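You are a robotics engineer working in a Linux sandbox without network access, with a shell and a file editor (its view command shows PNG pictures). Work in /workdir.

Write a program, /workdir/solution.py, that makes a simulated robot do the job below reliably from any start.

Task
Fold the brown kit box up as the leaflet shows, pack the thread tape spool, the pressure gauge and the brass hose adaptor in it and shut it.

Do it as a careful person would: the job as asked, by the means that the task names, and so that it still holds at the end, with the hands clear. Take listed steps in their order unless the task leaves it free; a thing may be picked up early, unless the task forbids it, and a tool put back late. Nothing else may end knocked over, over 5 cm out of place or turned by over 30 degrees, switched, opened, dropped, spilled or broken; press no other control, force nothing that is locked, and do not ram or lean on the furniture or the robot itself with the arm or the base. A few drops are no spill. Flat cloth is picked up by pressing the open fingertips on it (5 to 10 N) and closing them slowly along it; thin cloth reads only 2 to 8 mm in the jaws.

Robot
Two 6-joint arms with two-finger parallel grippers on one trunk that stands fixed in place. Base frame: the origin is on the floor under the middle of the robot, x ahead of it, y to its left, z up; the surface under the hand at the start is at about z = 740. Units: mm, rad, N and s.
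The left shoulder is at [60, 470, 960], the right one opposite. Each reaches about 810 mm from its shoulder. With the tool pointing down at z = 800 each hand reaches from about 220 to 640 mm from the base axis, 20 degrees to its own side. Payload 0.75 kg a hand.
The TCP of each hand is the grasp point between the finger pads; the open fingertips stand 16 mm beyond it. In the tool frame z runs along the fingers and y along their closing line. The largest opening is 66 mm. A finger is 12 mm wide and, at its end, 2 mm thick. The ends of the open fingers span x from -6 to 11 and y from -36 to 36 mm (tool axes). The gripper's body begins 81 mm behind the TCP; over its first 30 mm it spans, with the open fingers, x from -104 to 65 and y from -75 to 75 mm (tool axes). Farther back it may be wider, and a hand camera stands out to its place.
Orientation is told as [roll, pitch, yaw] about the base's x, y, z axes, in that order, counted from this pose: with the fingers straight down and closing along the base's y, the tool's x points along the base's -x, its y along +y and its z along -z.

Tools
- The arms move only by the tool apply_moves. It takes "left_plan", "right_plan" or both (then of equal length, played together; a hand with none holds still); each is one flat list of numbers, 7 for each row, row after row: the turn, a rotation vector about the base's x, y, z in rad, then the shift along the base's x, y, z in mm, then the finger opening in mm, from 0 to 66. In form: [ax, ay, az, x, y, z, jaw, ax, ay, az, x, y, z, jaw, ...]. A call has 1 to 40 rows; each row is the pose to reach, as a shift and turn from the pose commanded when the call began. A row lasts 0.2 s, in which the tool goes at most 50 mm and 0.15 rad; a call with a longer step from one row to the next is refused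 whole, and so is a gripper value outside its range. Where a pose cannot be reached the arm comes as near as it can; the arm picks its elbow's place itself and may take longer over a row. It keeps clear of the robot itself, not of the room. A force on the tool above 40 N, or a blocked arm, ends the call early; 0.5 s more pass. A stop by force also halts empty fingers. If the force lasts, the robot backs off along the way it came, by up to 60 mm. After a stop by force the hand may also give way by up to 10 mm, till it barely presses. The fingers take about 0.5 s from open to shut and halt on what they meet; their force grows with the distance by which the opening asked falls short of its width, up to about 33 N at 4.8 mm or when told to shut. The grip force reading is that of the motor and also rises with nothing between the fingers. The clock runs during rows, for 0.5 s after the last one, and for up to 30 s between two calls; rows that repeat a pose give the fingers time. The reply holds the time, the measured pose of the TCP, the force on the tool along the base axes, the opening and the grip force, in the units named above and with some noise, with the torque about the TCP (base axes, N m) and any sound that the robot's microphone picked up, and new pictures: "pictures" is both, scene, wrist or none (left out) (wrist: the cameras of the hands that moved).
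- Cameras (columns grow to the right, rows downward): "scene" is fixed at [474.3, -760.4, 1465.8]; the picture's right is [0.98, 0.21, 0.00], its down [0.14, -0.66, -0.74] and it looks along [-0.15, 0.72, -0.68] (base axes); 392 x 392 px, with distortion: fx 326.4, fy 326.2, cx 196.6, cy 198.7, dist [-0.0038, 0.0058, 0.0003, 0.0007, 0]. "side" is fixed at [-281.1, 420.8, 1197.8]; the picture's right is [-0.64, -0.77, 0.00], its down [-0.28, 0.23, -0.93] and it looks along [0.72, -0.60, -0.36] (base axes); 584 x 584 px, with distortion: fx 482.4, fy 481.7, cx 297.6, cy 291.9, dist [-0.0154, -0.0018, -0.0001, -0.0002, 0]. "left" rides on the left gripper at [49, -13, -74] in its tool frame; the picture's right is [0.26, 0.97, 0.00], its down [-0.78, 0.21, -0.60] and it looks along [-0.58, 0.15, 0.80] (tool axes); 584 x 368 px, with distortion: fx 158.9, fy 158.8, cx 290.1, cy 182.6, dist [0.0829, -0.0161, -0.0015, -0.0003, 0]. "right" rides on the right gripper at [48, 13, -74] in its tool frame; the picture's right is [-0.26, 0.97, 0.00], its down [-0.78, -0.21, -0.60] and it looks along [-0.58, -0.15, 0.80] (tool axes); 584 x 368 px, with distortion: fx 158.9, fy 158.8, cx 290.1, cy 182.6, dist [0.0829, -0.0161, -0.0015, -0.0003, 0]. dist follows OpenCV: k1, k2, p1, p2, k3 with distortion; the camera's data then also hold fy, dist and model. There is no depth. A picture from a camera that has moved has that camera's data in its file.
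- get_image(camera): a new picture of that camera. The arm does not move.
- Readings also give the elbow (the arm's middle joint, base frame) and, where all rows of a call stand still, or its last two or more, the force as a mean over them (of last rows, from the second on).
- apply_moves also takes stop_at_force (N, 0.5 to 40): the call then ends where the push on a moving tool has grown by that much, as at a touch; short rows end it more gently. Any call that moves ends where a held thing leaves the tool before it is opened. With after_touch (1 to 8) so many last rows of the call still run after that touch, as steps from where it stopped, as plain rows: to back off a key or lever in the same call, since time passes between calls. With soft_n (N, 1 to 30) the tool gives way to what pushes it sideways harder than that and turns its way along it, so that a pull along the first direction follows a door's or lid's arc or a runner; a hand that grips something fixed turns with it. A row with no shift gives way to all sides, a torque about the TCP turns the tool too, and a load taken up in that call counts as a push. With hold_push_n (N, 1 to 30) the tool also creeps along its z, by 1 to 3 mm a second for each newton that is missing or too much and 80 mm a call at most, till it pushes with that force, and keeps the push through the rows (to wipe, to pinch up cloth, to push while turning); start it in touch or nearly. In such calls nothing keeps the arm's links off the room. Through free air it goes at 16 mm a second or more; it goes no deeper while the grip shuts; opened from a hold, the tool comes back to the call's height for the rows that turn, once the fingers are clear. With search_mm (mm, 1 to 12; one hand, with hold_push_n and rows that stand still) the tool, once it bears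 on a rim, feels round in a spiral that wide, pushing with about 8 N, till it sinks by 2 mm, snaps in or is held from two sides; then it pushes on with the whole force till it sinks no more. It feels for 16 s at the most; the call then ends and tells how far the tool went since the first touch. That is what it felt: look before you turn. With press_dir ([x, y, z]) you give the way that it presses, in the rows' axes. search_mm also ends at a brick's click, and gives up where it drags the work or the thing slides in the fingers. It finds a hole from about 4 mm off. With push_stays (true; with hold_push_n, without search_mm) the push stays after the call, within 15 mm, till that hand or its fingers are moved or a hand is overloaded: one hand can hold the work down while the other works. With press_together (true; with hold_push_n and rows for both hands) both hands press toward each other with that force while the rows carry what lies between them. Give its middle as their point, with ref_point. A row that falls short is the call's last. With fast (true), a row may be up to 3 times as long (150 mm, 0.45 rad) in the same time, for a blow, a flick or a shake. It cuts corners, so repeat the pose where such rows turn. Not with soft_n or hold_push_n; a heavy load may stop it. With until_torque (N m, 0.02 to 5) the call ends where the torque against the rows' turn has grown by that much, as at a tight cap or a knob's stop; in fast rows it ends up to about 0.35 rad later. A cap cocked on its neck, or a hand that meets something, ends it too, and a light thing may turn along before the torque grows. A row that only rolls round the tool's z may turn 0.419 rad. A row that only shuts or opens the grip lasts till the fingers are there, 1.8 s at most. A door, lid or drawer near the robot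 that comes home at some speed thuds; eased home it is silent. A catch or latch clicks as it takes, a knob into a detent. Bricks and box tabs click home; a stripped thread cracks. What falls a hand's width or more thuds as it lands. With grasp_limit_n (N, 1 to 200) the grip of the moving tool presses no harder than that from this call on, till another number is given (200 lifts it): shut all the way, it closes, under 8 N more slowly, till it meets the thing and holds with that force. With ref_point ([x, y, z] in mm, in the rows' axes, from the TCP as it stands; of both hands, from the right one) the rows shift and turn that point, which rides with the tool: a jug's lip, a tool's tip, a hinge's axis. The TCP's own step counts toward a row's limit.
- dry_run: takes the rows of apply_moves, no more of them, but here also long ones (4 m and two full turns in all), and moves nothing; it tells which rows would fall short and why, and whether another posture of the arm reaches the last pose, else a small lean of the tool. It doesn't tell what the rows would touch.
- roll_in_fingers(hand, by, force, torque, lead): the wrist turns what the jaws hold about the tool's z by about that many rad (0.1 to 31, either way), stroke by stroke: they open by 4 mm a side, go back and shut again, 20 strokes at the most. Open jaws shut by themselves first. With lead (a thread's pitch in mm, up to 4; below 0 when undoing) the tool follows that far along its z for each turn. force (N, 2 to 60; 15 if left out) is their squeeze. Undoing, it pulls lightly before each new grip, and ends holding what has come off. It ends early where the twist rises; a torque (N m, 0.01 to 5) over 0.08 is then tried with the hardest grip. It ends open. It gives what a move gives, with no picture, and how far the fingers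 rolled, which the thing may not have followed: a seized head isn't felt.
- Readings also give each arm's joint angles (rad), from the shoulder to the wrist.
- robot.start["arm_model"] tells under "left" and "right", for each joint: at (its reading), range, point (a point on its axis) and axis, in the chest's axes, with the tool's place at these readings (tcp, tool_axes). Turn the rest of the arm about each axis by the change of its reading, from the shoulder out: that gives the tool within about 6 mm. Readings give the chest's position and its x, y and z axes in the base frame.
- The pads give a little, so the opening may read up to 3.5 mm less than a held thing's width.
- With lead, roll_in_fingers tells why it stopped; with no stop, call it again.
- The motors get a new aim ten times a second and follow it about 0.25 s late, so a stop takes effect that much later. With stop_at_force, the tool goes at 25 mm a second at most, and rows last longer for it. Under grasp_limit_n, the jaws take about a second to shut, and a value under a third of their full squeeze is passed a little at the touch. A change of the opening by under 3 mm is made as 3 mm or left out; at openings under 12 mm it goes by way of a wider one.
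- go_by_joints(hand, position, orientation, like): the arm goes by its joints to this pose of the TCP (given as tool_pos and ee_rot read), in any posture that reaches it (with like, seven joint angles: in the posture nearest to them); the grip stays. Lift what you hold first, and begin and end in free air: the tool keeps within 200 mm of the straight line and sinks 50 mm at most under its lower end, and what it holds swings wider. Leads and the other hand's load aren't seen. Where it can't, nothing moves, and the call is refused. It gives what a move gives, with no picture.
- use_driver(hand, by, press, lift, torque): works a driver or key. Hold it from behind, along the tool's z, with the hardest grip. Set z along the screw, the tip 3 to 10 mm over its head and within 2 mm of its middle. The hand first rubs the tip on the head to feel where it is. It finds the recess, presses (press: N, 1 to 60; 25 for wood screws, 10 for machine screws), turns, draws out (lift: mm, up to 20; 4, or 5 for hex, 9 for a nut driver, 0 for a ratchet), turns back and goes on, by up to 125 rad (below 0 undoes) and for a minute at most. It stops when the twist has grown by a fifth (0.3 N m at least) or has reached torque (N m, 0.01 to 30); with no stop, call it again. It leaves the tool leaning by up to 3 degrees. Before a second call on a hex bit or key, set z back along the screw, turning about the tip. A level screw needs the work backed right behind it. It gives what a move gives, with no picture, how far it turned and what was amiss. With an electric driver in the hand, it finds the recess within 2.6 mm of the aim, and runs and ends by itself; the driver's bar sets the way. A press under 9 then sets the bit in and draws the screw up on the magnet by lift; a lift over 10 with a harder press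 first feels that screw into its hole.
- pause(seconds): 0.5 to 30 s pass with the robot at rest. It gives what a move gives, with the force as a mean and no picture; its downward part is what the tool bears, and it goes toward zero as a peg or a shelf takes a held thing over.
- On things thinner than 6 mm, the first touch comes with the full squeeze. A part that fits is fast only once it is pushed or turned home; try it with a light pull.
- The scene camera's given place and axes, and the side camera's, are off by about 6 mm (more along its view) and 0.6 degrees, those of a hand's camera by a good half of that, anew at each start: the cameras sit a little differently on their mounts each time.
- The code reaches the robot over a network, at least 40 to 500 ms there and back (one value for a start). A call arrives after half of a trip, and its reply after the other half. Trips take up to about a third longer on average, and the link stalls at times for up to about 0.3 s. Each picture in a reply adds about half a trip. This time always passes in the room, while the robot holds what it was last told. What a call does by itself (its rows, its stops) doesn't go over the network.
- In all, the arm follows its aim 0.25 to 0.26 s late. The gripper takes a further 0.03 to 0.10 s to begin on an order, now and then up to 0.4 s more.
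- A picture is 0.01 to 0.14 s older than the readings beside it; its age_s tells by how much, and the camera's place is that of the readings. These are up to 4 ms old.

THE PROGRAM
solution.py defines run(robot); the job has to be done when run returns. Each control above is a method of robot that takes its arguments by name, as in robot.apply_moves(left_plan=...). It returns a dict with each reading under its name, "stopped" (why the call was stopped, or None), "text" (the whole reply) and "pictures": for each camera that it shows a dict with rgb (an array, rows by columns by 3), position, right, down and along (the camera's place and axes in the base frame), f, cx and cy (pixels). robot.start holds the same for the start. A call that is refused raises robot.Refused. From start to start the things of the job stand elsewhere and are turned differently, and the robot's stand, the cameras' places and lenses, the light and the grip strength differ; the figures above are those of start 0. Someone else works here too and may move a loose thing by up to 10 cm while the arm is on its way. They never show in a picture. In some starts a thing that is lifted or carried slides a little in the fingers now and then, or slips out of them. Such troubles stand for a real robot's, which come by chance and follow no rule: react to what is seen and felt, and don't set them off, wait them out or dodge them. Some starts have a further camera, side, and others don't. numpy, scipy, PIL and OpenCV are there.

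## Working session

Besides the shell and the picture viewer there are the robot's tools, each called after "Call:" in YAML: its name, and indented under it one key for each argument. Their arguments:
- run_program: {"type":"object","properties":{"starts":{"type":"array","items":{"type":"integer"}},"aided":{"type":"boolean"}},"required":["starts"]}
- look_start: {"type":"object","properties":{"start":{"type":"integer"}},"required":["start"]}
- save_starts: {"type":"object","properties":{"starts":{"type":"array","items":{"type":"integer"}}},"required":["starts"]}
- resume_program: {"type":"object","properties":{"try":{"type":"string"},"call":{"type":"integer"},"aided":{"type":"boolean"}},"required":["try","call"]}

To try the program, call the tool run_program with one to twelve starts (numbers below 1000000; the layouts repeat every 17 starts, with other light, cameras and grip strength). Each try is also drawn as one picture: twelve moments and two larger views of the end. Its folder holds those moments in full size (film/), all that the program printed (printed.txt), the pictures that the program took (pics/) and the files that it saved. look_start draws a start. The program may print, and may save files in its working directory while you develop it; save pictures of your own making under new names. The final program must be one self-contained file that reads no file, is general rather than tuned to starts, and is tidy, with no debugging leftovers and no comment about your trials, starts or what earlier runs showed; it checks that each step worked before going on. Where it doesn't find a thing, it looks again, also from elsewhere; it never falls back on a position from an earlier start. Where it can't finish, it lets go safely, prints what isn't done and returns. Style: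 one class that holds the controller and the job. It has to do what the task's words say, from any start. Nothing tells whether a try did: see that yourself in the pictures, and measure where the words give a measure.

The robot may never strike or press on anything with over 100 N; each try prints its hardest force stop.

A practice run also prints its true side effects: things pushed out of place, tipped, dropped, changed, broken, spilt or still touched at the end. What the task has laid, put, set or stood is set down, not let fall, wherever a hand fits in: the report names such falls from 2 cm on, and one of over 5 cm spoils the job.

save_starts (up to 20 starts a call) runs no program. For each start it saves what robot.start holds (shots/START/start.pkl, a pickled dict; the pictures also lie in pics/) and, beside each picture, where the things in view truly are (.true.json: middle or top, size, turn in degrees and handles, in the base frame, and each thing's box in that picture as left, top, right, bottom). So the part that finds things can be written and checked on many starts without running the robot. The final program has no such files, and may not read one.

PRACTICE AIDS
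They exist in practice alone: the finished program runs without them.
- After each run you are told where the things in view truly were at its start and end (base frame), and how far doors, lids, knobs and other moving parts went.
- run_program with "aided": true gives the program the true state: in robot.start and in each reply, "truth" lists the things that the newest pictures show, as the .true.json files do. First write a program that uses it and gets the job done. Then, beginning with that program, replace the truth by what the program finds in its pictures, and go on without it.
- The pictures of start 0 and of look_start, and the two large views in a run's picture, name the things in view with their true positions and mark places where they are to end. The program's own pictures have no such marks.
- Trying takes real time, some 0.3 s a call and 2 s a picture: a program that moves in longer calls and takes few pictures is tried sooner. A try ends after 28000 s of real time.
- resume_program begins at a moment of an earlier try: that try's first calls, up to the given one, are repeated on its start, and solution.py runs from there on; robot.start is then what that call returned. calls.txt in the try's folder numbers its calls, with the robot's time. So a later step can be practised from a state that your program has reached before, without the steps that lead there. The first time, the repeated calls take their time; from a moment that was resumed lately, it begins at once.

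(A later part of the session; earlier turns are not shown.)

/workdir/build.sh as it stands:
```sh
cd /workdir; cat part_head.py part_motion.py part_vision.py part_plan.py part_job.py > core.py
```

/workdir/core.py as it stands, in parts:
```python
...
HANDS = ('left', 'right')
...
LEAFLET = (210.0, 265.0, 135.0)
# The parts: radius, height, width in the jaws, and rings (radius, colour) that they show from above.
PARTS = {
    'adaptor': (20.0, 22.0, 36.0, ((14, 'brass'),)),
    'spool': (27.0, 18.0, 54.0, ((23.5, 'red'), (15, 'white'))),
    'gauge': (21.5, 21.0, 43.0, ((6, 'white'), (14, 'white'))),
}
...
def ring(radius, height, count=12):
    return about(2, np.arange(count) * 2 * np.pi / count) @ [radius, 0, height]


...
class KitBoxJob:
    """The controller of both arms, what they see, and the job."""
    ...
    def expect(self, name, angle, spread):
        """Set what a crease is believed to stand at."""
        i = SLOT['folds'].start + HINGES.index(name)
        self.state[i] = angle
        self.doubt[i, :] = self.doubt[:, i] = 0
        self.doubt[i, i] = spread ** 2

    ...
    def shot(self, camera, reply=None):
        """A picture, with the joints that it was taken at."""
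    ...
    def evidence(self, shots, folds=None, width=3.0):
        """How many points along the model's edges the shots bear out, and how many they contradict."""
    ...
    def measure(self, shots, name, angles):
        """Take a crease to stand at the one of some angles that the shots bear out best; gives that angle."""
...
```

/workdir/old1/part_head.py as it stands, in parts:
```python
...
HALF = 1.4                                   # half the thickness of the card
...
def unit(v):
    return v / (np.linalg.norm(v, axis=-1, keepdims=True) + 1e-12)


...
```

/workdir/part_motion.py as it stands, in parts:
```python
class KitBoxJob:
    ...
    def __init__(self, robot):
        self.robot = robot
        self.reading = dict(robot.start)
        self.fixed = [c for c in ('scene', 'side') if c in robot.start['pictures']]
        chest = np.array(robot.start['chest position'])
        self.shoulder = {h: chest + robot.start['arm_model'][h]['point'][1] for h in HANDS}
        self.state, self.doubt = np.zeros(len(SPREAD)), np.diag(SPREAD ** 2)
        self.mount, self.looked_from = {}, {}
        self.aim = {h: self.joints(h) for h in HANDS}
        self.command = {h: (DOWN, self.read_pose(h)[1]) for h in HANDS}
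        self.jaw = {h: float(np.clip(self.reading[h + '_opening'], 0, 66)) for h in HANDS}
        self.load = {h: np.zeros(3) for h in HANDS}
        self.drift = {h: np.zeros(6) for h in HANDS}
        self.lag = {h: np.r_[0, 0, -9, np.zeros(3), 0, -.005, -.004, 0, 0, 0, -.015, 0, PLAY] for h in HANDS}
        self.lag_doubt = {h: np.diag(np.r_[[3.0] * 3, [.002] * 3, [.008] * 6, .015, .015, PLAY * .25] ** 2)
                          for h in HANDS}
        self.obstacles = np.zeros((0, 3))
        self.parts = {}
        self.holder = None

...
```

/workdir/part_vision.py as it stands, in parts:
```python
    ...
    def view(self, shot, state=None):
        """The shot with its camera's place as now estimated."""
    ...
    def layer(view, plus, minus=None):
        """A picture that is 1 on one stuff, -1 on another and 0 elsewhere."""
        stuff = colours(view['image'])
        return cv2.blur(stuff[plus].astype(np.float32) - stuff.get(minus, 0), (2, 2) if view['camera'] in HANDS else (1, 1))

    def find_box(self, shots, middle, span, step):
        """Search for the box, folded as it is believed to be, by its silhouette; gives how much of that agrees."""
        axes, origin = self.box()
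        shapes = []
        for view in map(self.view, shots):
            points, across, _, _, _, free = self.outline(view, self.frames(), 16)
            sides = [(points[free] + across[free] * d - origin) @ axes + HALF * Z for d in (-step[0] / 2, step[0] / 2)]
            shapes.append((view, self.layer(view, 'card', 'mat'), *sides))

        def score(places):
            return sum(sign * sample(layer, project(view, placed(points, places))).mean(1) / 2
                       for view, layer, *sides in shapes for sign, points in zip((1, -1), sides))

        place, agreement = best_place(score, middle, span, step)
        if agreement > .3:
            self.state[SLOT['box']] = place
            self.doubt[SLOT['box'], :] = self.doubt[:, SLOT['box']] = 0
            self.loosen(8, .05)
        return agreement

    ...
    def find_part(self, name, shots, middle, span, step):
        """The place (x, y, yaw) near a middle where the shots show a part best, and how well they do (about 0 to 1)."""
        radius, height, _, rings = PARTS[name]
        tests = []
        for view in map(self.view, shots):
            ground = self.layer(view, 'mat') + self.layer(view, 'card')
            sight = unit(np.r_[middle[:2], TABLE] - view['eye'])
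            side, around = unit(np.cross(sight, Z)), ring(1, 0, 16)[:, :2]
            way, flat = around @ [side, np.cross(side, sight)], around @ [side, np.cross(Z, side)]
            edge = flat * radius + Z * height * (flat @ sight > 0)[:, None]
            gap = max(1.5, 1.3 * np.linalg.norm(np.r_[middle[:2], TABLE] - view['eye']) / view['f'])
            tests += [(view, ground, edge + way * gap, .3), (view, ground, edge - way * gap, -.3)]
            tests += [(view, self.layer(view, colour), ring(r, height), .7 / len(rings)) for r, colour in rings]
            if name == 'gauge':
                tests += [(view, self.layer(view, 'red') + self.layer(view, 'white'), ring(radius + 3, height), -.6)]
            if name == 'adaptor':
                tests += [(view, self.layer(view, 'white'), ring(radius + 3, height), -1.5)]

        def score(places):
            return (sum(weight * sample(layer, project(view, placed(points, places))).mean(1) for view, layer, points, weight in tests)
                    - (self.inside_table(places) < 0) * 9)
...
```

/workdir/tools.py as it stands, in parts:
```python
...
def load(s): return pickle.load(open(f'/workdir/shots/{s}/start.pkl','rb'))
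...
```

View /workdir/v/a.png

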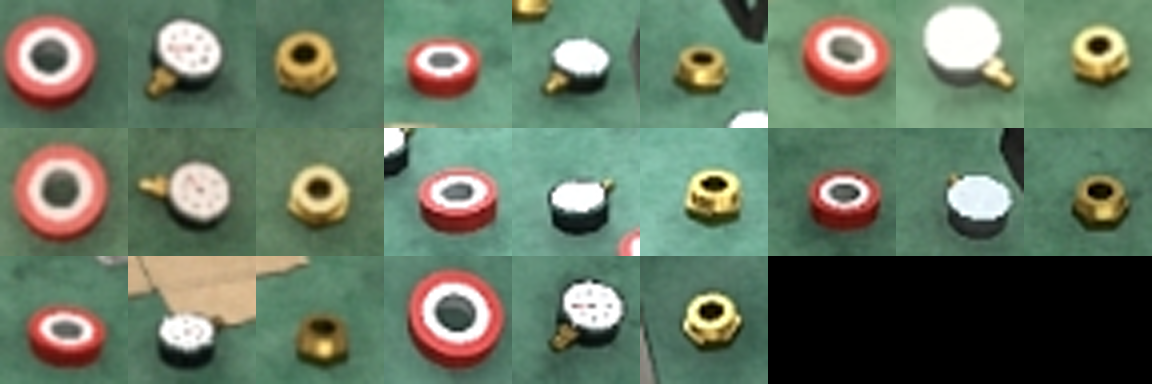

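```bash
cd /workdir; python3 - <<'E'
s=open('part_motion.py').read()
s=s.replace("self.mount, self.looked_from = {}, {}","self.mount, self.looked_from, self.balance = {}, {}, {}")
s=s.replace("        self.obstacles = np.zeros((0, 3))\n","        self.obstacles, self.edges = np.zeros((0, 3)), np.array([[0, 0, -1e3]])\n")
open('part_motion.py','w').write(s)
E
sh build.sh; python3 v1.py
```

```text
 0 box 0.62 152 [ -53.9 -101.3  176.6] ev [116.  47.] leaf 1.39 | spool 0.92 [-12.   -2.1] | gauge 0.93 [-7.9  5.1] -90| adaptor 0.98 [-12.4   0.6]  0.5 1.1s
 1 box 0.98 356 [ 0.1  5.6 -0.4] ev [239.    1.5] leaf 1.50 | spool 0.84 [-1.3  9.4] | gauge 0.93 [-3.   1.1] -87| adaptor 0.87 [-1.2 12.1]  0.4 0.9s
 2 box 0.87 310 [  0.6 -10.4   1. ] ev [206.4   1.7] leaf 1.53 | spool 0.93 [  2.2 -13.2] | gauge 0.90 [ 9.7 -5.4] -89| adaptor 0.87 [  1.1 -11.1]  0.4 0.9s
 3 box 0.61 238 [2.7 5.6 0.3] ev [158.4   2. ] leaf 1.39 | spool 0.89 [1.8 4.6] | gauge 0.92 [-8.   6.1] -98| adaptor 0.73 [7.3 1.8]  0.5 0.9s
 4 box 0.97 362 [ 5.7  6.7 -0.9] ev [243.   2.] leaf 1.19 | spool 0.88 [-1.4  9.2] | gauge 0.92 [-9.2  8.3] nan| adaptor 0.95 [0.6 8.4]  0.5 0.9s
 5 box 0.48 131 [  -8.9 -113.4  177.3] ev [97. 58.] leaf 1.52 | spool 0.51 [128.3 127. ] | gauge 0.85 [ 22.8 -15.1] -90| adaptor 0.94 [ 15.1 -14.4]  0.4 0.9s
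 6 box 0.78 256 [-1.1 -9.7 -0.6] ev [169.   5.] leaf 1.34 | spool 0.87 [-3.4 -7.9] | gauge 0.92 [ 2.  -3.7] -84| adaptor 0.69 [  4.8 -13.4]  0.5 1.0s
 7 box 0.67 120 [ -50.1  -92.7 -176. ] ev [104. 105.] leaf 1.44 | spool 0.82 [-1.9 11.9] | gauge 0.93 [ 4.7 18.4] nan| adaptor 0.82 [-2.4 10.1]  0.5 1.0s
 8 box 0.96 339 [-5.2 -1.6  0.5] ev [230.   9.] leaf 1.47 | spool 0.78 [-4.8  3.1] | gauge 0.84 [-8.7  6.1] nan| adaptor 0.88 [-5.1  3. ]  0.5 1.0s
 9 box 0.99 356 [ 8.   7.3 -0.2] ev [239.    4.4] leaf 1.45 | spool 0.58 [ 8.2 15.6] | gauge 0.96 [14.6  5.9] -88| adaptor 0.83 [ 7.6 19.4]  0.5 1.0s
10 box 0.87 302 [ 3.1 -9.1 -0.4] ev [197.    5.1] leaf 1.51 | spool 0.78 [  3.6 -10.9] | gauge 0.89 [ -0.9 -16. ] -102| adaptor 0.86 [  2.2 -12.1]  0.3 0.9s
11 box 0.50 88 [-92.3 -11.  179.6] ev [83.5 83. ] leaf 1.47 | spool 0.70 [12.9 -6. ] | gauge 0.97 [20.  -2.3] -87| adaptor 0.90 [11.4 -1.8]  0.3 0.8s
12 box 0.97 347 [ 1.8 -0.6 -0.3] ev [235.   2.] leaf 1.55 | spool 0.69 [1.8 3.1] | gauge 0.93 [ 9.6 -0.8] -94| adaptor 0.86 [ 1.7 10.2]  0.5 0.9s
13 box 0.96 347 [ 2.4  2.2 -0.4] ev [231.9   3.7] leaf 1.34 | spool 0.92 [-0.7  1.1] | gauge 0.94 [ 4.  10.2] -90| adaptor 0.88 [0.8 1.3]  0.5 1.0s
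14 box 0.82 278 [ 7.8 -1.8  0.7] ev [195.   3.] leaf 1.59 | spool 0.77 [ 8.2 -0.1] | gauge 0.85 [2.3 2.6] -88| adaptor 0.95 [8.1 1.3]  0.3 0.8s
15 box 0.79 260 [ 2.6 -3.  -0.1] ev [174.    6.5] leaf 1.52 | spool 0.48 [127.2 247.2] | gauge 0.67 [ -5.3 -10.4] -98| adaptor 0.17 [-92.8 498.2]  0.3 0.8s
16 box 0.92 300 [ 3.3 -0.2  0.8] ev [207.   2.] leaf 1.31 | spool 0.93 [5.6 1. ] | gauge 0.93 [12.9  2.9] -89| adaptor 0.23 [115.6  -7.3]  0.6 1.0s
```

```bash
cd /workdir; python3 - <<'E'
s=open('part_vision.py').read()
s=s.replace('''            sides = [(points[free] + across[free] * d - origin) @ axes + HALF * Z for d in (-step[0] / 2, step[0] / 2)]
''','''            sight = points - view['eye']
            level = unit(across - sight * across[:, 2:] / sight[:, 2:])
            sides = [(points + level * d - origin)[free] @ axes + HALF * Z for d in (-step[0] / 2, step[0] / 2)]
''')
s=s.replace("radius, height, _, rings = PARTS[name]","radius, height, _, colour, rings = PARTS[name]")
s=s.replace("tests += [(view, self.layer(view, colour), ring(r, height), .7 / len(rings)) for r, colour in rings]","tests += [(view, self.layer(view, colour), ring(r, height), .7 / len(rings)) for r in rings]")
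open('part_vision.py','w').write(s)
s=open('part_head.py').read()
s=s.replace("and rings (radius, colour) that they show from above.","their colour from above and the radii at which it shows.")
s=s.replace("((14, 'brass'),)","'brass', (14,)").replace("((23.5, 'red'), (15, 'white'))","'red', (23.5,)").replace("((6, 'white'), (14, 'white'))","'white', (6, 14)")
open('part_head.py','w').write(s)
E
sh build.sh; python3 v1.py | cut -c1-170
```

```text
 0 box 0.79 273 [-14.5  -3.    0.8] ev [183.5   3. ] leaf 1.40 | spool 0.93 [-11.8  -3.9] | gauge 0.93 [-8.1  6. ] -88| adaptor 0.98 [-10.9  -2.3]  0.5 1.1s
 1 box 0.99 356 [ 1.4  5.8 -0.3] ev [238.5   1.5] leaf 1.50 | spool 0.81 [0.2 9.4] | gauge 0.93 [-1.4  0.4] -87| adaptor 0.88 [ 0.1 12.1]  0.4 0.9s
 2 box 0.89 310 [ -1.2 -10.2   1.1] ev [206.4   1.7] leaf 1.53 | spool 0.93 [  0.9 -13. ] | gauge 0.92 [ 8.1 -5. ] -88| adaptor 0.87 [ -0.4 -11.1]  0.5 1.0s
 3 box 0.69 238 [1.7 6.4 0.3] ev [159.3   2. ] leaf 1.39 | spool 0.88 [1.8 4.1] | gauge 0.92 [-8.9  6.8] -97| adaptor 0.73 [6.4 2.9]  0.5 1.0s
 4 box 0.97 362 [ 4.7  6.6 -0.9] ev [243.   2.] leaf 1.19 | spool 0.88 [-2.8  9.2] | gauge 0.94 [-10.3   8.3] nan| adaptor 0.95 [-0.6  8.7]  0.5 1.1s
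 5 box 0.66 255 [11.4  0.4 -0.6] ev [169.    3.5] leaf 1.53 | spool 0.23 [ 186.8 -105.4] | gauge 0.85 [15.4 -2.7] -91| adaptor 0.93 [8.  3.3]  0.4 0.9s
 6 box 0.78 256 [-0.8 -8.5 -0.7] ev [169.   5.] leaf 1.32 | spool 0.87 [-3.4 -7.2] | gauge 0.92 [ 2.2 -2.8] -85| adaptor 0.69 [  5.  -12.3]  0.4 0.9s
 7 box 0.99 342 [-1.1  4.4  0.2] ev [237.   1.] leaf 1.42 | spool 0.75 [1.4 9. ] | gauge 0.93 [ 7.3 13.3] nan| adaptor 0.82 [1.6 8.8]  0.5 1.0s
 8 box 0.95 340 [-7.8 -1.6  0.4] ev [230.   9.] leaf 1.48 | spool 0.85 [-8.1  2.9] | gauge 0.82 [-11.6   6.1] nan| adaptor 0.88 [-8.   2.6]  0.5 1.3s
 9 box 0.98 356 [ 5.3  8.5 -0.3] ev [239.    4.4] leaf 1.45 | spool 0.77 [ 3.3 16.4] | gauge 0.96 [11.4  7.2] -88| adaptor 0.84 [ 4.4 20.8]  0.5 0.9s
10 box 0.86 302 [  1.3 -10.   -0.3] ev [197.    5.1] leaf 1.51 | spool 0.85 [-1.1 -9.3] | gauge 0.90 [ -3.3 -16.7] -104| adaptor 0.74 [  2.4 -29.4]  0.4 0.9s
11 box 0.78 239 [14.2 -2.  -0.6] ev [166.5  17.9] leaf 1.43 | spool 0.91 [12.2 -5.3] | gauge 0.96 [18.9 -3.2] -87| adaptor 0.89 [11.4 -2.4]  0.4 0.9s
12 box 0.97 348 [ 1.9  0.3 -0.3] ev [235.5   2. ] leaf 1.55 | spool 0.61 [2.2 8. ] | gauge 0.91 [8.4 0.1] -95| adaptor 0.85 [ 1.9 10.9]  0.5 1.2s
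13 box 0.96 347 [ 2.4  2.2 -0.4] ev [231.9   3.7] leaf 1.34 | spool 0.92 [-0.7  1.1] | gauge 0.94 [ 4.  10.2] -90| adaptor 0.88 [0.8 1.3]  0.5 0.9s
14 box 0.82 278 [ 7.9 -1.9  0.7] ev [195.   3.] leaf 1.60 | spool 0.92 [ 7.8 -0.6] | gauge 0.85 [2.1 2.3] -87| adaptor 0.95 [8.1 1.1]  0.4 0.9s
15 box 0.79 260 [ 2.6 -3.  -0.1] ev [174.    6.5] leaf 1.52 | spool 0.24 [ 75.9 487.7] | gauge 0.67 [ -5.3 -10.4] -98| adaptor 0.17 [-92.8 498.2]  0.4 0.9s
16 box 0.92 300 [3.1 0.9 0.9] ev [207.   2.] leaf 1.28 | spool 0.94 [6.  1.7] | gauge 0.93 [13.1  4. ] -89| adaptor 0.36 [8.7 1.3]  0.5 1.1s
```

View /workdir/v/a.png

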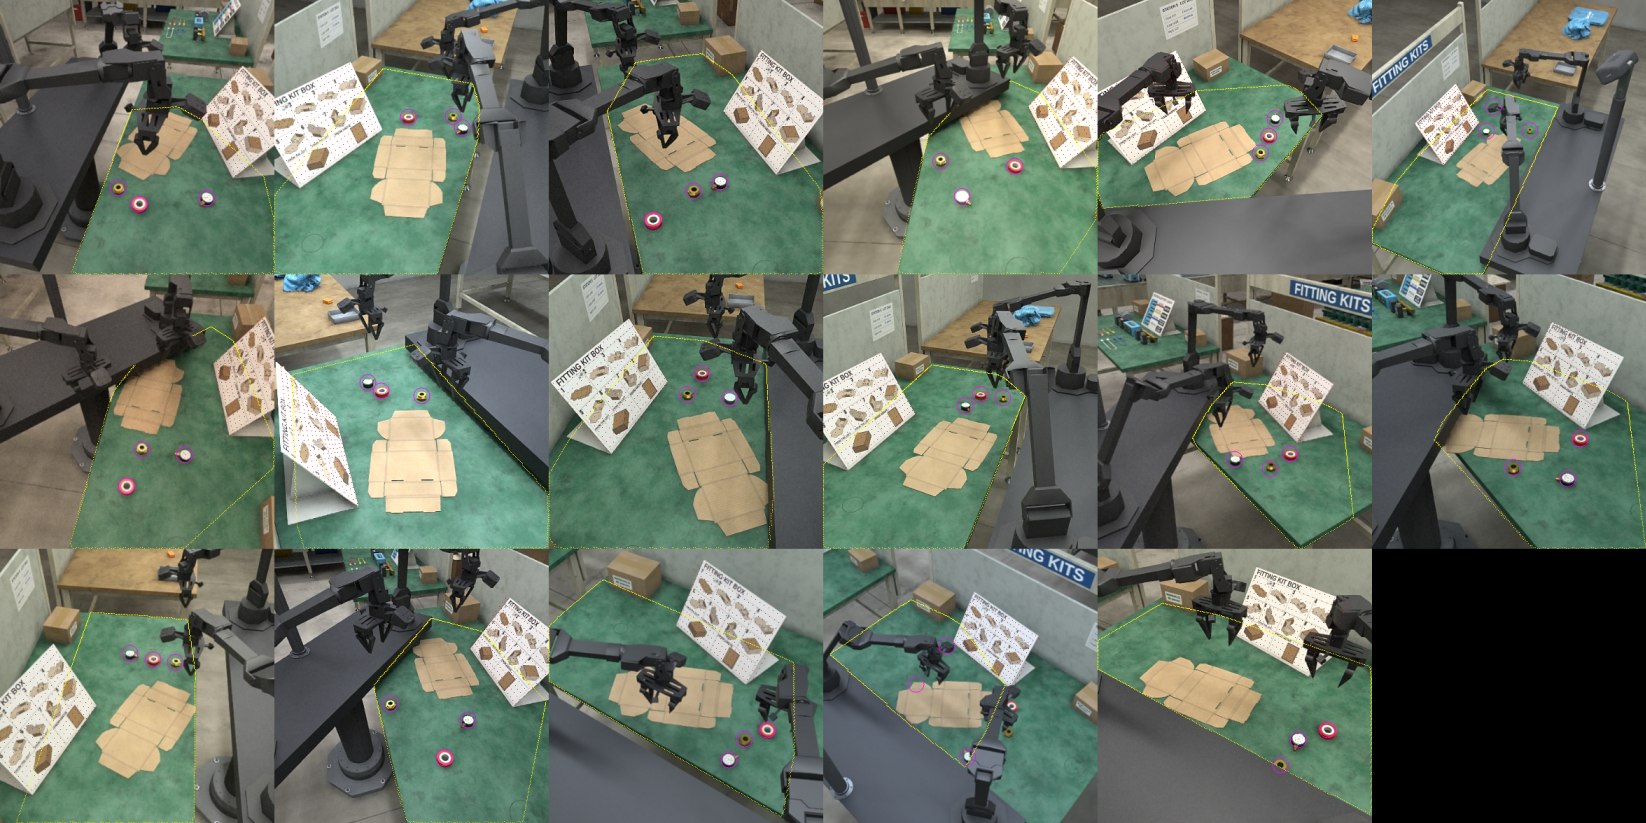

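```bash
cd /workdir; cat > v2.py <<'E'
from core import *
import tools,time,pickle,sys
np.set_printoptions(precision=1,suppress=True,linewidth=200)
class R:
    def __init__(s,st): s.start=st
d=KitBoxJob(R(tools.load(2)))
for c in HANDS: d.shot(c,d.robot.start)
print(d.balance)
for run,names in (('030',('side+','side-')),('031',('front ear+','front ear-','back ear+','back ear-','front')),('039',('wing+','wing-')),('048',('flap',))):
  for r in pickle.load(open(f'runs/{run}_start2/fits.pkl','rb'))[::2]:
    shots=[dict(s,image=(s['rgb']*d.balance.get(s['camera'],1)).astype(np.float32)) for s in r['shots']]
    d.mount=r['mount']; d.looked_from=dict(r['looked']); out=''
    d.state=r['after'].copy(); ev=d.evidence(shots)
    for n in names:
        t=r['folds'].get(n,0)
        if abs(t)<3: continue
        d.state=r['after'].copy(); d.doubt=r['doubt'].copy(); d.expect(n,t+12,5); t0=time.time()
        a=d.measure(shots,n,np.arange(-40,170,5.)); out+=f' {n} {t:.0f}->{a:.1f}'
    print(run,r['n'],'ev %.0f %.0f'%ev,out)
print(time.time()-t0)
E
python3 v2.py
```

```text
{'left': array([1. , 1.1, 1.1]), 'right': array([1. , 1.1, 1.1])}
030 13 ev 65 8 
030 19 ev 113 13  side- 49->49.0
030 22 ev 133 24  side- 147->150.4
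030 29 ev 88 6  side- 88->75.1
030 35 ev 207 14  side- 88->89.4
030 42 ev 66 5  side- 88->73.0
030 46 ev 64 10  side+ 25->24.2 side- 88->93.4
030 51 ev 94 4  side+ 93->91.9 side- 88->88.0
031 55 ev 84 3  front ear+ -31->-30.8 front ear- -18->-8.0 back ear+ -32->3.0 back ear- -18->-16.1
031 61 ev 198 15  front ear+ -31->-32.7 front ear- -18->-15.6 back ear+ -32->-23.0 back ear- -18->-18.0
031 67 ev 99 24  front ear+ -31->-31.1 front ear- -18->-22.0 back ear+ -32->-23.0 back ear- -18->-18.0
031 74 ev 85 9  front ear+ 86->85.3 front ear- -18->-8.0 back ear+ -32->-31.2 back ear- -18->-8.0
031 80 ev 121 5  front ear+ 86->94.0 front ear- -18->-18.4 back ear+ -32->-31.5 back ear- -18->-19.2
031 87 ev 78 13  front ear+ 86->84.0 front ear- -18->-8.0 back ear+ 87->84.4 back ear- -18->-8.0
031 93 ev 54 8  front ear+ 86->97.0 front ear- -18->-17.9 back ear+ 87->97.0 back ear- -18->-8.0
031 99 ev 84 10  front ear+ 86->85.1 front ear- 87->88.2 back ear+ 87->88.0 back ear- -18->-8.0
031 107 ev 275 11  front ear+ 86->91.1 front ear- 86->167.9 back ear+ 86->86.1 back ear- -18->-11.3
031 112 ev 116 1  front ear+ 86->92.0 front ear- 86->88.0 back ear+ 86->81.2 back ear- -18->-18.0
031 118 ev 87 2  front ear+ 86->97.0 front ear- 86->69.0 back ear+ 86->88.0 back ear- 148->138.0
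031 125 ev 66 1  front ear+ 86->83.7 front ear- 86->88.0 back ear+ 86->90.0 back ear- 87->88.0
031 131 ev 98 29  front ear+ 86->93.0 front ear- 86->88.0 back ear+ 87->91.8 back ear- 87->87.0 front 37->36.4
031 134 ev 83 23  front ear+ 90->133.0 front ear- 90->86.1 back ear+ 87->85.3 back ear- 87->85.0 front 90->152.4
031 138 ev 62 10  front ear+ 90->97.0 front ear- 90->97.0 back ear+ 87->117.0 back ear- 87->87.0 front 90->90.4
031 142 ev 70 12  front ear+ 87->97.0 front ear- 87->97.0 back ear+ 87->97.8 back ear- 87->86.0 front 51->51.3
039 207 ev 58 2 
039 213 ev 139 1  wing+ 57->56.2
039 216 ev 186 8  wing+ 159->153.4
039 223 ev 57 3  wing+ 95->102.0
039 229 ev 242 13  wing+ 95->-23.0
039 235 ev 76 2  wing+ 95->97.0
039 239 ev 59 0  wing+ 95->-13.0 wing- 12->14.9
039 244 ev 142 3  wing+ 95->94.5 wing- 101->110.1
039 251 ev 263 19  wing+ 95->102.0 wing- 101->98.9
039 257 ev 95 1  wing+ 95->94.2 wing- 101->112.0
039 263 ev 49 0  wing+ 95->92.9 wing- 100->124.0
039 266 ev 62 2  wing+ 95->93.9 wing- 100->99.4
048 247 ev 91 13 
048 253 ev 48 2  flap 46->45.3
048 257 ev 88 4  flap 111->113.1
048 263 ev 137 2  flap 57->67.0
048 268 ev 51 6  flap 57->67.0
048 274 ev 198 9  flap 34->37.4
048 278 ev 137 28  flap 34->31.6
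048 282 ev 133 13  flap 34->34.3
048 287 ev 106 18  flap 26->32.0
048 291 ev 109 8  flap 26->32.0
0.4633479118347168
```

```bash
cd /workdir; grep -h "team" runs/03[019]*/out.txt runs/048*/out.txt | cut -c1-80 | head -30; grep -h "team" runs/031*/out.txt | wc -l; python3 - <<'E'
import re
s=open('/workdir/runs/031_start2/out.txt').read()
for l in s.split('\n'):
    if any(w in l for w in ('turned','done','lifted','rest','front up','] 50','] 95','] 140')): print(l[:230])
for r in ('032','038'):
    print(open(f'/workdir/runs/{r}_start2/out.txt').read()[:1500])
E
ls runs/038_start2
```

```text
[12] team 0.61 right 6 (np.float64(58.0), np.float64(40.0))
[25] team 9.11 left 4 (np.float64(-20.0), np.float64(100.0))
[35] team 3.93 left 4 (np.float64(-40.0), np.float64(80.0))
[51] team inf None None None
    hand, _, index = self.team_up(axes, tips + np.eye(7)[0, :, None] * Z * 45, 2
  File "/workdir/core.py", line 752, in team_up
[51] team inf None None None
[61] team 0.63 right 4 (np.float64(0.0), np.float64(150.0))
[74] team 0.42 left 5 (np.float64(40.0), np.float64(-150.0))
[87] team 0.95 right 4 (np.float64(40.0), np.float64(150.0))
[99] team inf None None None
[109] team 1.06 right 5 (np.float64(40.0), np.float64(200.0))
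[121] team 7.32 right 9 (np.float64(0.0), np.float64(34.0))
[203] team 2.54 left 8 (np.float64(-40.0), np.float64(140.0))
[219] team inf None None None
[229] team 3.25 right 5 (np.float64(25.0), np.float64(225.0))
[244] team inf None None None
[253] team 6.24 left 12 (np.float64(-25.0), np.float64(150.0))
[244] team 4.64 left 10 (np.float64(0.0), np.float64(150.0))
7
[71] turned tip [ 60.2 -29.5  36.5] miss [-1.6  6.1  0.3] F [-2.1 -0.8  1. ] jaw 2.0 box [338.0, -30.0, 743.0] 16.0 n 42 {'back': -2.4, 'lid': 2.1, 'side+': 87.3, 'front ear+': 147.2}
[74] done tip [ 45.4 -65.1  82.8] miss [ 1.5  0.1 -0.6] F [ 1.5  1.1 -4.1] jaw 30.0 box [339.0, -30.0, 742.0] 16.0 n 96 {'front ear+': 86.5}
[84] turned tip [60.2 30.  38.9] miss [-2.  -2.4  1.5] F [-4.5  8.9 -0.8] jaw 2.0 box [339.0, -30.0, 743.0] 16.0 n 42 {'front': -3.6, 'inner': 1.8, 'back ear+': 147.3}
[87] done tip [45.8 66.1 84. ] miss [ 0.1 -0.2  0.1] F [-0.6 -0.5 -3.4] jaw 30.0 box [339.0, -29.0, 742.0] 16.0 n 92 {'front': -1.7, 'back ear+': 86.6}
[96] turned tip [-61.4 -26.8  35.8] miss [ 0.4  5.5 -1.2] F [ 7.4  9.6 -5.1] jaw 2.2 box [338.0, -30.0, 744.0] 16.0 n 88 {'back': -4.2, 'side-': 84.7, 'front ear-': 147.6}
[99] done tip [-42.8 -64.5  83.1] miss [0.2 1.3 0.6] F [ 0.4 -0.  -4.5] jaw 30.0 box [338.0, -30.0, 742.0] 16.0 n 77 {'front ear-': 86.8}
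[118] turned tip [-60.7  32.1  39.4] miss [1.2 0.4 1.4] F [ 8.8  8.3 -2.5] jaw 2.0 box [399.0, -29.0, 742.0] 19.0 n 88 {'side-': 89.5, 'back ear-': 148.2}
[121] done tip [-46.   65.7  82.5] miss [-0.   0.7 -0.4] F [ 2.4  0.8 -3.5] jaw 30.0 box [399.0, -29.0, 742.0] 19.0 n 159 {'back ear-': 87.0}
[131] lifted tip [  -4.5 -124.8   70.6] miss [-6.8 11.3 -4.4] F [-1.3 -1.2 -5.5] jaw 30.4 box [400.0, -28.0, 741.0] 18.0 n 87 {'front': 36.6, 'top': 7.2, 'inner': 6.1, 'side+': 89.1}
[132] rest tip [   4.5 -170.2   17.5] miss [-2.7 -0.8 -1.5] F [-7.2  0.6  2.4] jaw 30.0 box [400.0, -28.0, 741.0] 18.0 n 0 {'front': 12.5}
[134] front up tip [  0.7 -48.   95.4] miss [-1.7  2.6 -0.4] F [-8.2 -5.7  1.8] jaw 30.2 box [400.0, -28.0, 741.0] 18.0 n 95 {'front': 89.8, 'front ear+': 89.6, 'side-': 87.9, 'front ear-': 89.6}
[136] 50 tip [  4.4 -23.3  82.3] miss [-4.   3.2 -3.5] F [-7.9 -5.9  4.6] jaw 30.0 box [400.0, -28.0, 741.0] 18.0 n 70 {'top': 42.0, 'inner': 12.5}
[138] 95 tip [  2.1 -15.7  53.8] miss [-3.6  0.7 -5.4] F [-9.  -3.5  4.1] jaw 29.6 box [400.0, -28.0, 741.0] 18.0 n 75 {'top': 88.9}
[140] 140 tip [  3.5 -25.3  29.2] miss [-3.1 -1.  -2.7] F [-9.5 -1.   6.8] jaw 29.0 box [400.0, -28.0, 741.0] 18.0 n 46 {'top': 97.9, 'inner': 47.6, 'side-': 90.0}
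[142] done tip [   5.2 -105.6   71.9] miss [-1.5 -1.2 -3. ] F [3.4 1.  0.8] jaw 30.0 box [400.0, -29.0, 741.0] 18.0 n 62 {'front': 51.0, 'top': 52.5, 'inner': 22.4, 'front ear+': 87.2, 'front ear-': 86.8}
[144] front up tip [  5.5 -44.1  61.7] miss [0.5 0.9 0.3] F [-5.9 -8.3  1.3] jaw 66.0 box [400.0, -29.0, 741.0] 18.0 n 49 {'front': 90.5, 'front ear+': 90.5, 'side-': 88.4, 'front ear-': 90.5}
[146] 90 tip [  1.3 -46.6  47.2] miss [1.6 1.5 1.1] F [-1.4 -6.  -1.9] jaw 46.2 box [400.0, -28.0, 741.0] 18.0 n 56 {'top': 59.9}
[148] 135 tip [ -0.6 -51.3  31.9] miss [1.1 0.3 2.9] F [ -7.8 -10.    6.4] jaw 31.2 box [400.0, -28.0, 741.0] 18.0 n 64 {'top': 90.8, 'inner': 35.4}
[150] 180 tip [ -1.8 -57.8  28.1] miss [1.8 4.3 7.2] F [-10.  -12.3   6.4] jaw 20.0 box [400.0, -28.0, 741.0] 18.0 n 44 {'top': 97.4, 'inner': 59.6, 'side-': 90.0}
[152] shut tip [ -1.7 -57.9  28.1] miss [1.9 4.3 7.2] F [ -9.9 -10.9   5.6] jaw 20.0 box [400.0, -28.0, 741.0] 18.0 n 51 {}
[154] open tip [ -3.8 -51.9  25. ] miss [-1.  10.9  4.1] F [-0.9  2.3  2.3] jaw 40.2 box [400.0, -28.0, 741.0] 18.0 n 47 {'front': 87.8, 'top': 90.7, 'inner': 47.7}
== state 154  t 404.1

start 10.4 22.1 [  1.3 -63.8  15.6] 90.5 70.6 109.4
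limit 16 10.6 14.1 [  1.3 -64.   15.3] 90.5 73.7 106.5
   [185] ! heard: click, click
down 11.2 12.4 [  0.5 -64.3   8.8] 90.5 79.5 100.9
limit 12 11.2 12.5 [  0.4 -64.3   8.6] 90.5 79.5 100.9
down 11.4 10.0 [  0.2 -64.4   2.6] 90.5 79.7 100.6
limit 9 11.4 10.7 [  0.2 -64.4   2.6] 90.5 79.7 100.6
down 11.2 10.0 [  0.4 -64.3   2.5] 90.5 79.8 100.6
limit 6 11.4 6.6 [  0.4 -64.4   2.5] 90.5 79.8 100.6
down 11.6 7.3 [  0.4 -64.5   2.6] 90.5 79.8 100.6
full 11.0 22.3 [  0.4 -64.4   2.5] 90.5 79.8 100.7
open 39.6 0.0 [  3.1 -69.2   5.1] 89.5 79.4 99.6
== state 202  t 454.7

calls.txt
film
film.png
fits.pkl
out.txt
pics
printed.txt
solution.py
state202.pkl
```

```bash
cd /workdir; for r in 033 034 035 036 038; do echo "--- $r"; sed -n '3,$p' runs/${r}_start2/solution.py | cut -c1-260; [ $r != 038 ] && cut -c1-170 runs/${r}_start2/out.txt | head -8; done 2>&1 | head -90
```

```text
--- 033
def job(d):
    h,_=d.team
    d.move(h,[(None,d.at(0,-48,20),44,np.zeros(3))],5,free=False,rest=2); d.probe(h,'low')
    d.move(h,[(None,d.at(0,-52,14),30,-4*Z),(None,d.at(0,-54,11),26,-5*Z)],2,free=False,rest=2); d.probe(h,'a'); print(d.reading[h+'_finger_force'])
    d.move(h,[(None,d.at(0,-58,10),18,-5*Z)],2,free=False,rest=2); d.probe(h,'b'); print(d.reading[h+'_finger_force'])
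    d.move(h,[(None,d.at(0,-63,9),0,-5*Z)],2,free=False,rest=3); d.probe(h,'c'); print(d.reading[h+'_finger_force'])
    d.keep()
    d.move(h,[(None,None,40,np.zeros(3)),(),()],free=False,rest=2); d.probe(h,'open')
def run(robot): session(robot,job,'/workdir/runs/032_start2/state154.pkl')
[156] low tip [  0.8 -48.4  23. ] miss [ 0.6 -0.2  3. ] F [-11.3  -8.3   3.4] jaw 43.6 box [400.0, -28.0, 741.0] 18.0 n 41 {'front': 89.9}
[158] a tip [  2.1 -56.   15. ] miss [ 2.5 -2.5  3.6] F [ 2.4  0.3 10.5] jaw 27.2 box [400.0, -28.0, 741.0] 18.0 n 39 {'top': 96.2, 'inner': 61.2}
6.2
[160] b tip [  2.1 -57.9  15.2] miss [2.3 0.5 5.1] F [9.3 4.9 4.4] jaw 22.6 box [400.0, -28.0, 741.0] 18.0 n 32 {'top': 82.9, 'inner': 80.1, 'front ear+': 92.3, 'front ea
17.7
[162] c tip [  1.6 -60.7  15.9] miss [2.5 2.2 7. ] F [7.4 4.7 3.9] jaw 16.8 box [400.0, -28.0, 741.0] 18.0 n 32 {'top': 71.9, 'inner': 98.7}
15.2
== state 162  t 412.8
--- 034
def job(d):
    h,_=d.team
    def say(t): print(t,d.reading[h+'_opening'],d.reading[h+'_finger_force'])
    d.wait(2); say('waited')
    d.move(h,[(None,None,0)],free=False,rest=3); say('again 0')
    d.move(h,[(None,None,4)],free=False,rest=3); say('4')
    d.move(h,[(None,None,0)],free=False,rest=3); say('0'); d.probe(h,'a')
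    r=d.robot.apply_moves(right_plan=[0,0,0,0,0,0,0]*6,grasp_limit_n=32); d.reading.update(r); say('limit'); d.probe(h,'b'); print(r['text'][:900])
    d.move(h,[(None,None,22)],free=False,rest=1); say('22')
    d.move(h,[(None,None,0)],free=False,rest=6); say('0'); d.probe(h,'c')
    d.keep()
    d.move(h,[(None,None,40,np.zeros(3)),(),()],free=False,rest=2); d.probe(h,'open')
def run(robot): session(robot,job,'/workdir/runs/033_start2/state162.pkl')
waited 10.4 21.0
again 0 10.4 21.1
4 10.4 21.0
0 10.4 21.1
[167] a tip [  2.3 -64.1  15.8] miss [ 2.8 -1.2  6.9] F [-1.7 -0.9  3.4] jaw 10.4 box [400.0, -28.0, 741.0] 18.0 n 31 {'top': 69.3, 'inner': 110.7}
limit 10.4 20.8
[169] b tip [  2.1 -63.1  15.8] miss [ 2.8 -1.1  6.9] F [-1.4 -1.5  3.2] jaw 10.4 box [400.0, -28.0, 741.0] 18.0 n 33 {}
time_s: 422.2
--- 035
def job(d):
    h,_=d.team
    def say(t): print(t,d.reading[h+'_opening'],d.reading[h+'_finger_force'])
    for f in (10,15,20,25):
        d.move(h,[(None,d.pose(h)[1]-2*Z,None,-f*Z)],free=False,rest=3); d.probe(h,f'down {f}'); say('')
        if d.true_folds()['top']>86: break
    d.keep()
    d.move(h,[(None,d.pose(h)[1],None,np.zeros(3)),(None,None,40),(),()],free=False,rest=2); d.probe(h,'open')
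def run(robot): session(robot,job,'/workdir/runs/034_start2/state172.pkl')
[174] down 10 tip [  2.2 -64.   16. ] miss [0.  0.2 2.3] F [-5.3 -3.2  3.5] jaw 10.4 box [401.0, -28.0, 742.0] 18.0 n 30 {}
 10.4 22.1
[176] down 15 tip [  1.4 -64.   15.7] miss [-0.1  0.   1.7] F [-9.6 -6.8  6.3] jaw 10.4 box [401.0, -28.0, 741.0] 18.0 n 31 {}
 10.4 22.4
[178] down 20 tip [  1.2 -64.1  15.7] miss [-0.1 -0.1  2. ] F [-0.9 -1.2 12.7] jaw 10.4 box [401.0, -28.0, 741.0] 18.0 n 33 {}
 10.4 22.4
[180] down 25 tip [  1.1 -64.   15.7] miss [-0.  -0.   1.9] F [-1.2 -2.4 16.4] jaw 10.4 box [401.0, -28.0, 741.0] 18.0 n 31 {}
 10.4 22.4
--- 036
def job(d):
    h,_=d.team
    d.move(h,[(None,d.pose(h)[1],None,np.zeros(3)),(None,None,40),(),()],free=False,rest=2); d.probe(h,'open')
    d.move(h,[(None,d.at(0,-63,75))],10,rest=2); d.probe(h,'up')
    a=about(2,np.radians(-60))@d.pose(h)[0]
    d.move(h,[(a,d.at(0,-62,70),0),(None,d.at(0,-62,62))],10,rest=3); d.probe(h,'over'); d.keep()
    for f in (5,10,15,20,25,30):
        d.move(h,[(None,d.at(0,-62,53),None,-f*Z)],free=False,rest=3); d.probe(h,f'down {f}'); print(d.true_folds()['top'])
        if d.true_folds()['top']>86: break
    d.move(h,[(None,d.at(0,-62,70),None,np.zeros(3))],free=False,rest=2); d.probe(h,'off')
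    d.keep()
def run(robot): session(robot,job,'/workdir/runs/035_start2/state180.pkl')
[182] open tip [  3.1 -66.4  17.1] miss [ 2.  -2.5  1.4] F [ 5.8  3.9 -3.4] jaw 40.2 box [401.0, -28.0, 741.0] 18.0 n 29 {'inner': 108.5}
[184] up tip [  3.5 -63.9  76.4] miss [ 3.2 -1.4  1.8] F [ 5.   1.4 -3.4] jaw 40.2 box [400.0, -28.0, 741.0] 18.0 n 78 {}
[186] over tip [  0.4 -60.8  62.5] miss [-0.   1.2  1.6] F [2.5 1.3 2.5] jaw 0.0 box [400.0, -28.0, 741.0] 18.0 n 62 {}
== state 186  t 444.0
[188] down 5 tip [ -1.6 -61.8  53.1] miss [-1.4  0.3  0. ] F [3.5 2.5 9.8] jaw 0.0 box [400.0, -28.0, 741.0] 18.0 n 54 {}
69.8
[190] down 10 tip [ -1.7 -61.9  53. ] miss [-1.5  0.3 -0. ] F [-10.6  -5.4  11.6] jaw 0.0 box [400.0, -28.0, 741.0] 18.0 n 55 {}
69.8
--- 038
def job(d):
    h,_=d.team
    def say(t):
        d.robot.get_image(camera=h); f=d.true_folds()
        print(t,d.reading[h+'_opening'],d.reading[h+'_finger_force'],(d.pose(h)[1]-d.box()[1])@d.box()[0],f['front'],f['top'],f['inner'])
    d.move(h,[(None,d.pose(h)[1]-2*Z,None,-20*Z)],free=False,rest=2); say('start')
    for g in (16,12,9,6):
        r=d.robot.apply_moves(right_plan=[0,0,0,0,0,0,0]*5,grasp_limit_n=g); d.reading.update(r); say(f'limit {g}')
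        d.move(h,[(None,d.pose(h)[1]-3*Z,None,-20*Z)],free=False,rest=2); say('down')
    r=d.robot.apply_moves(right_plan=[0,0,0,0,0,0,0]*5,grasp_limit_n=200); d.reading.update(r); say(f'full')
```

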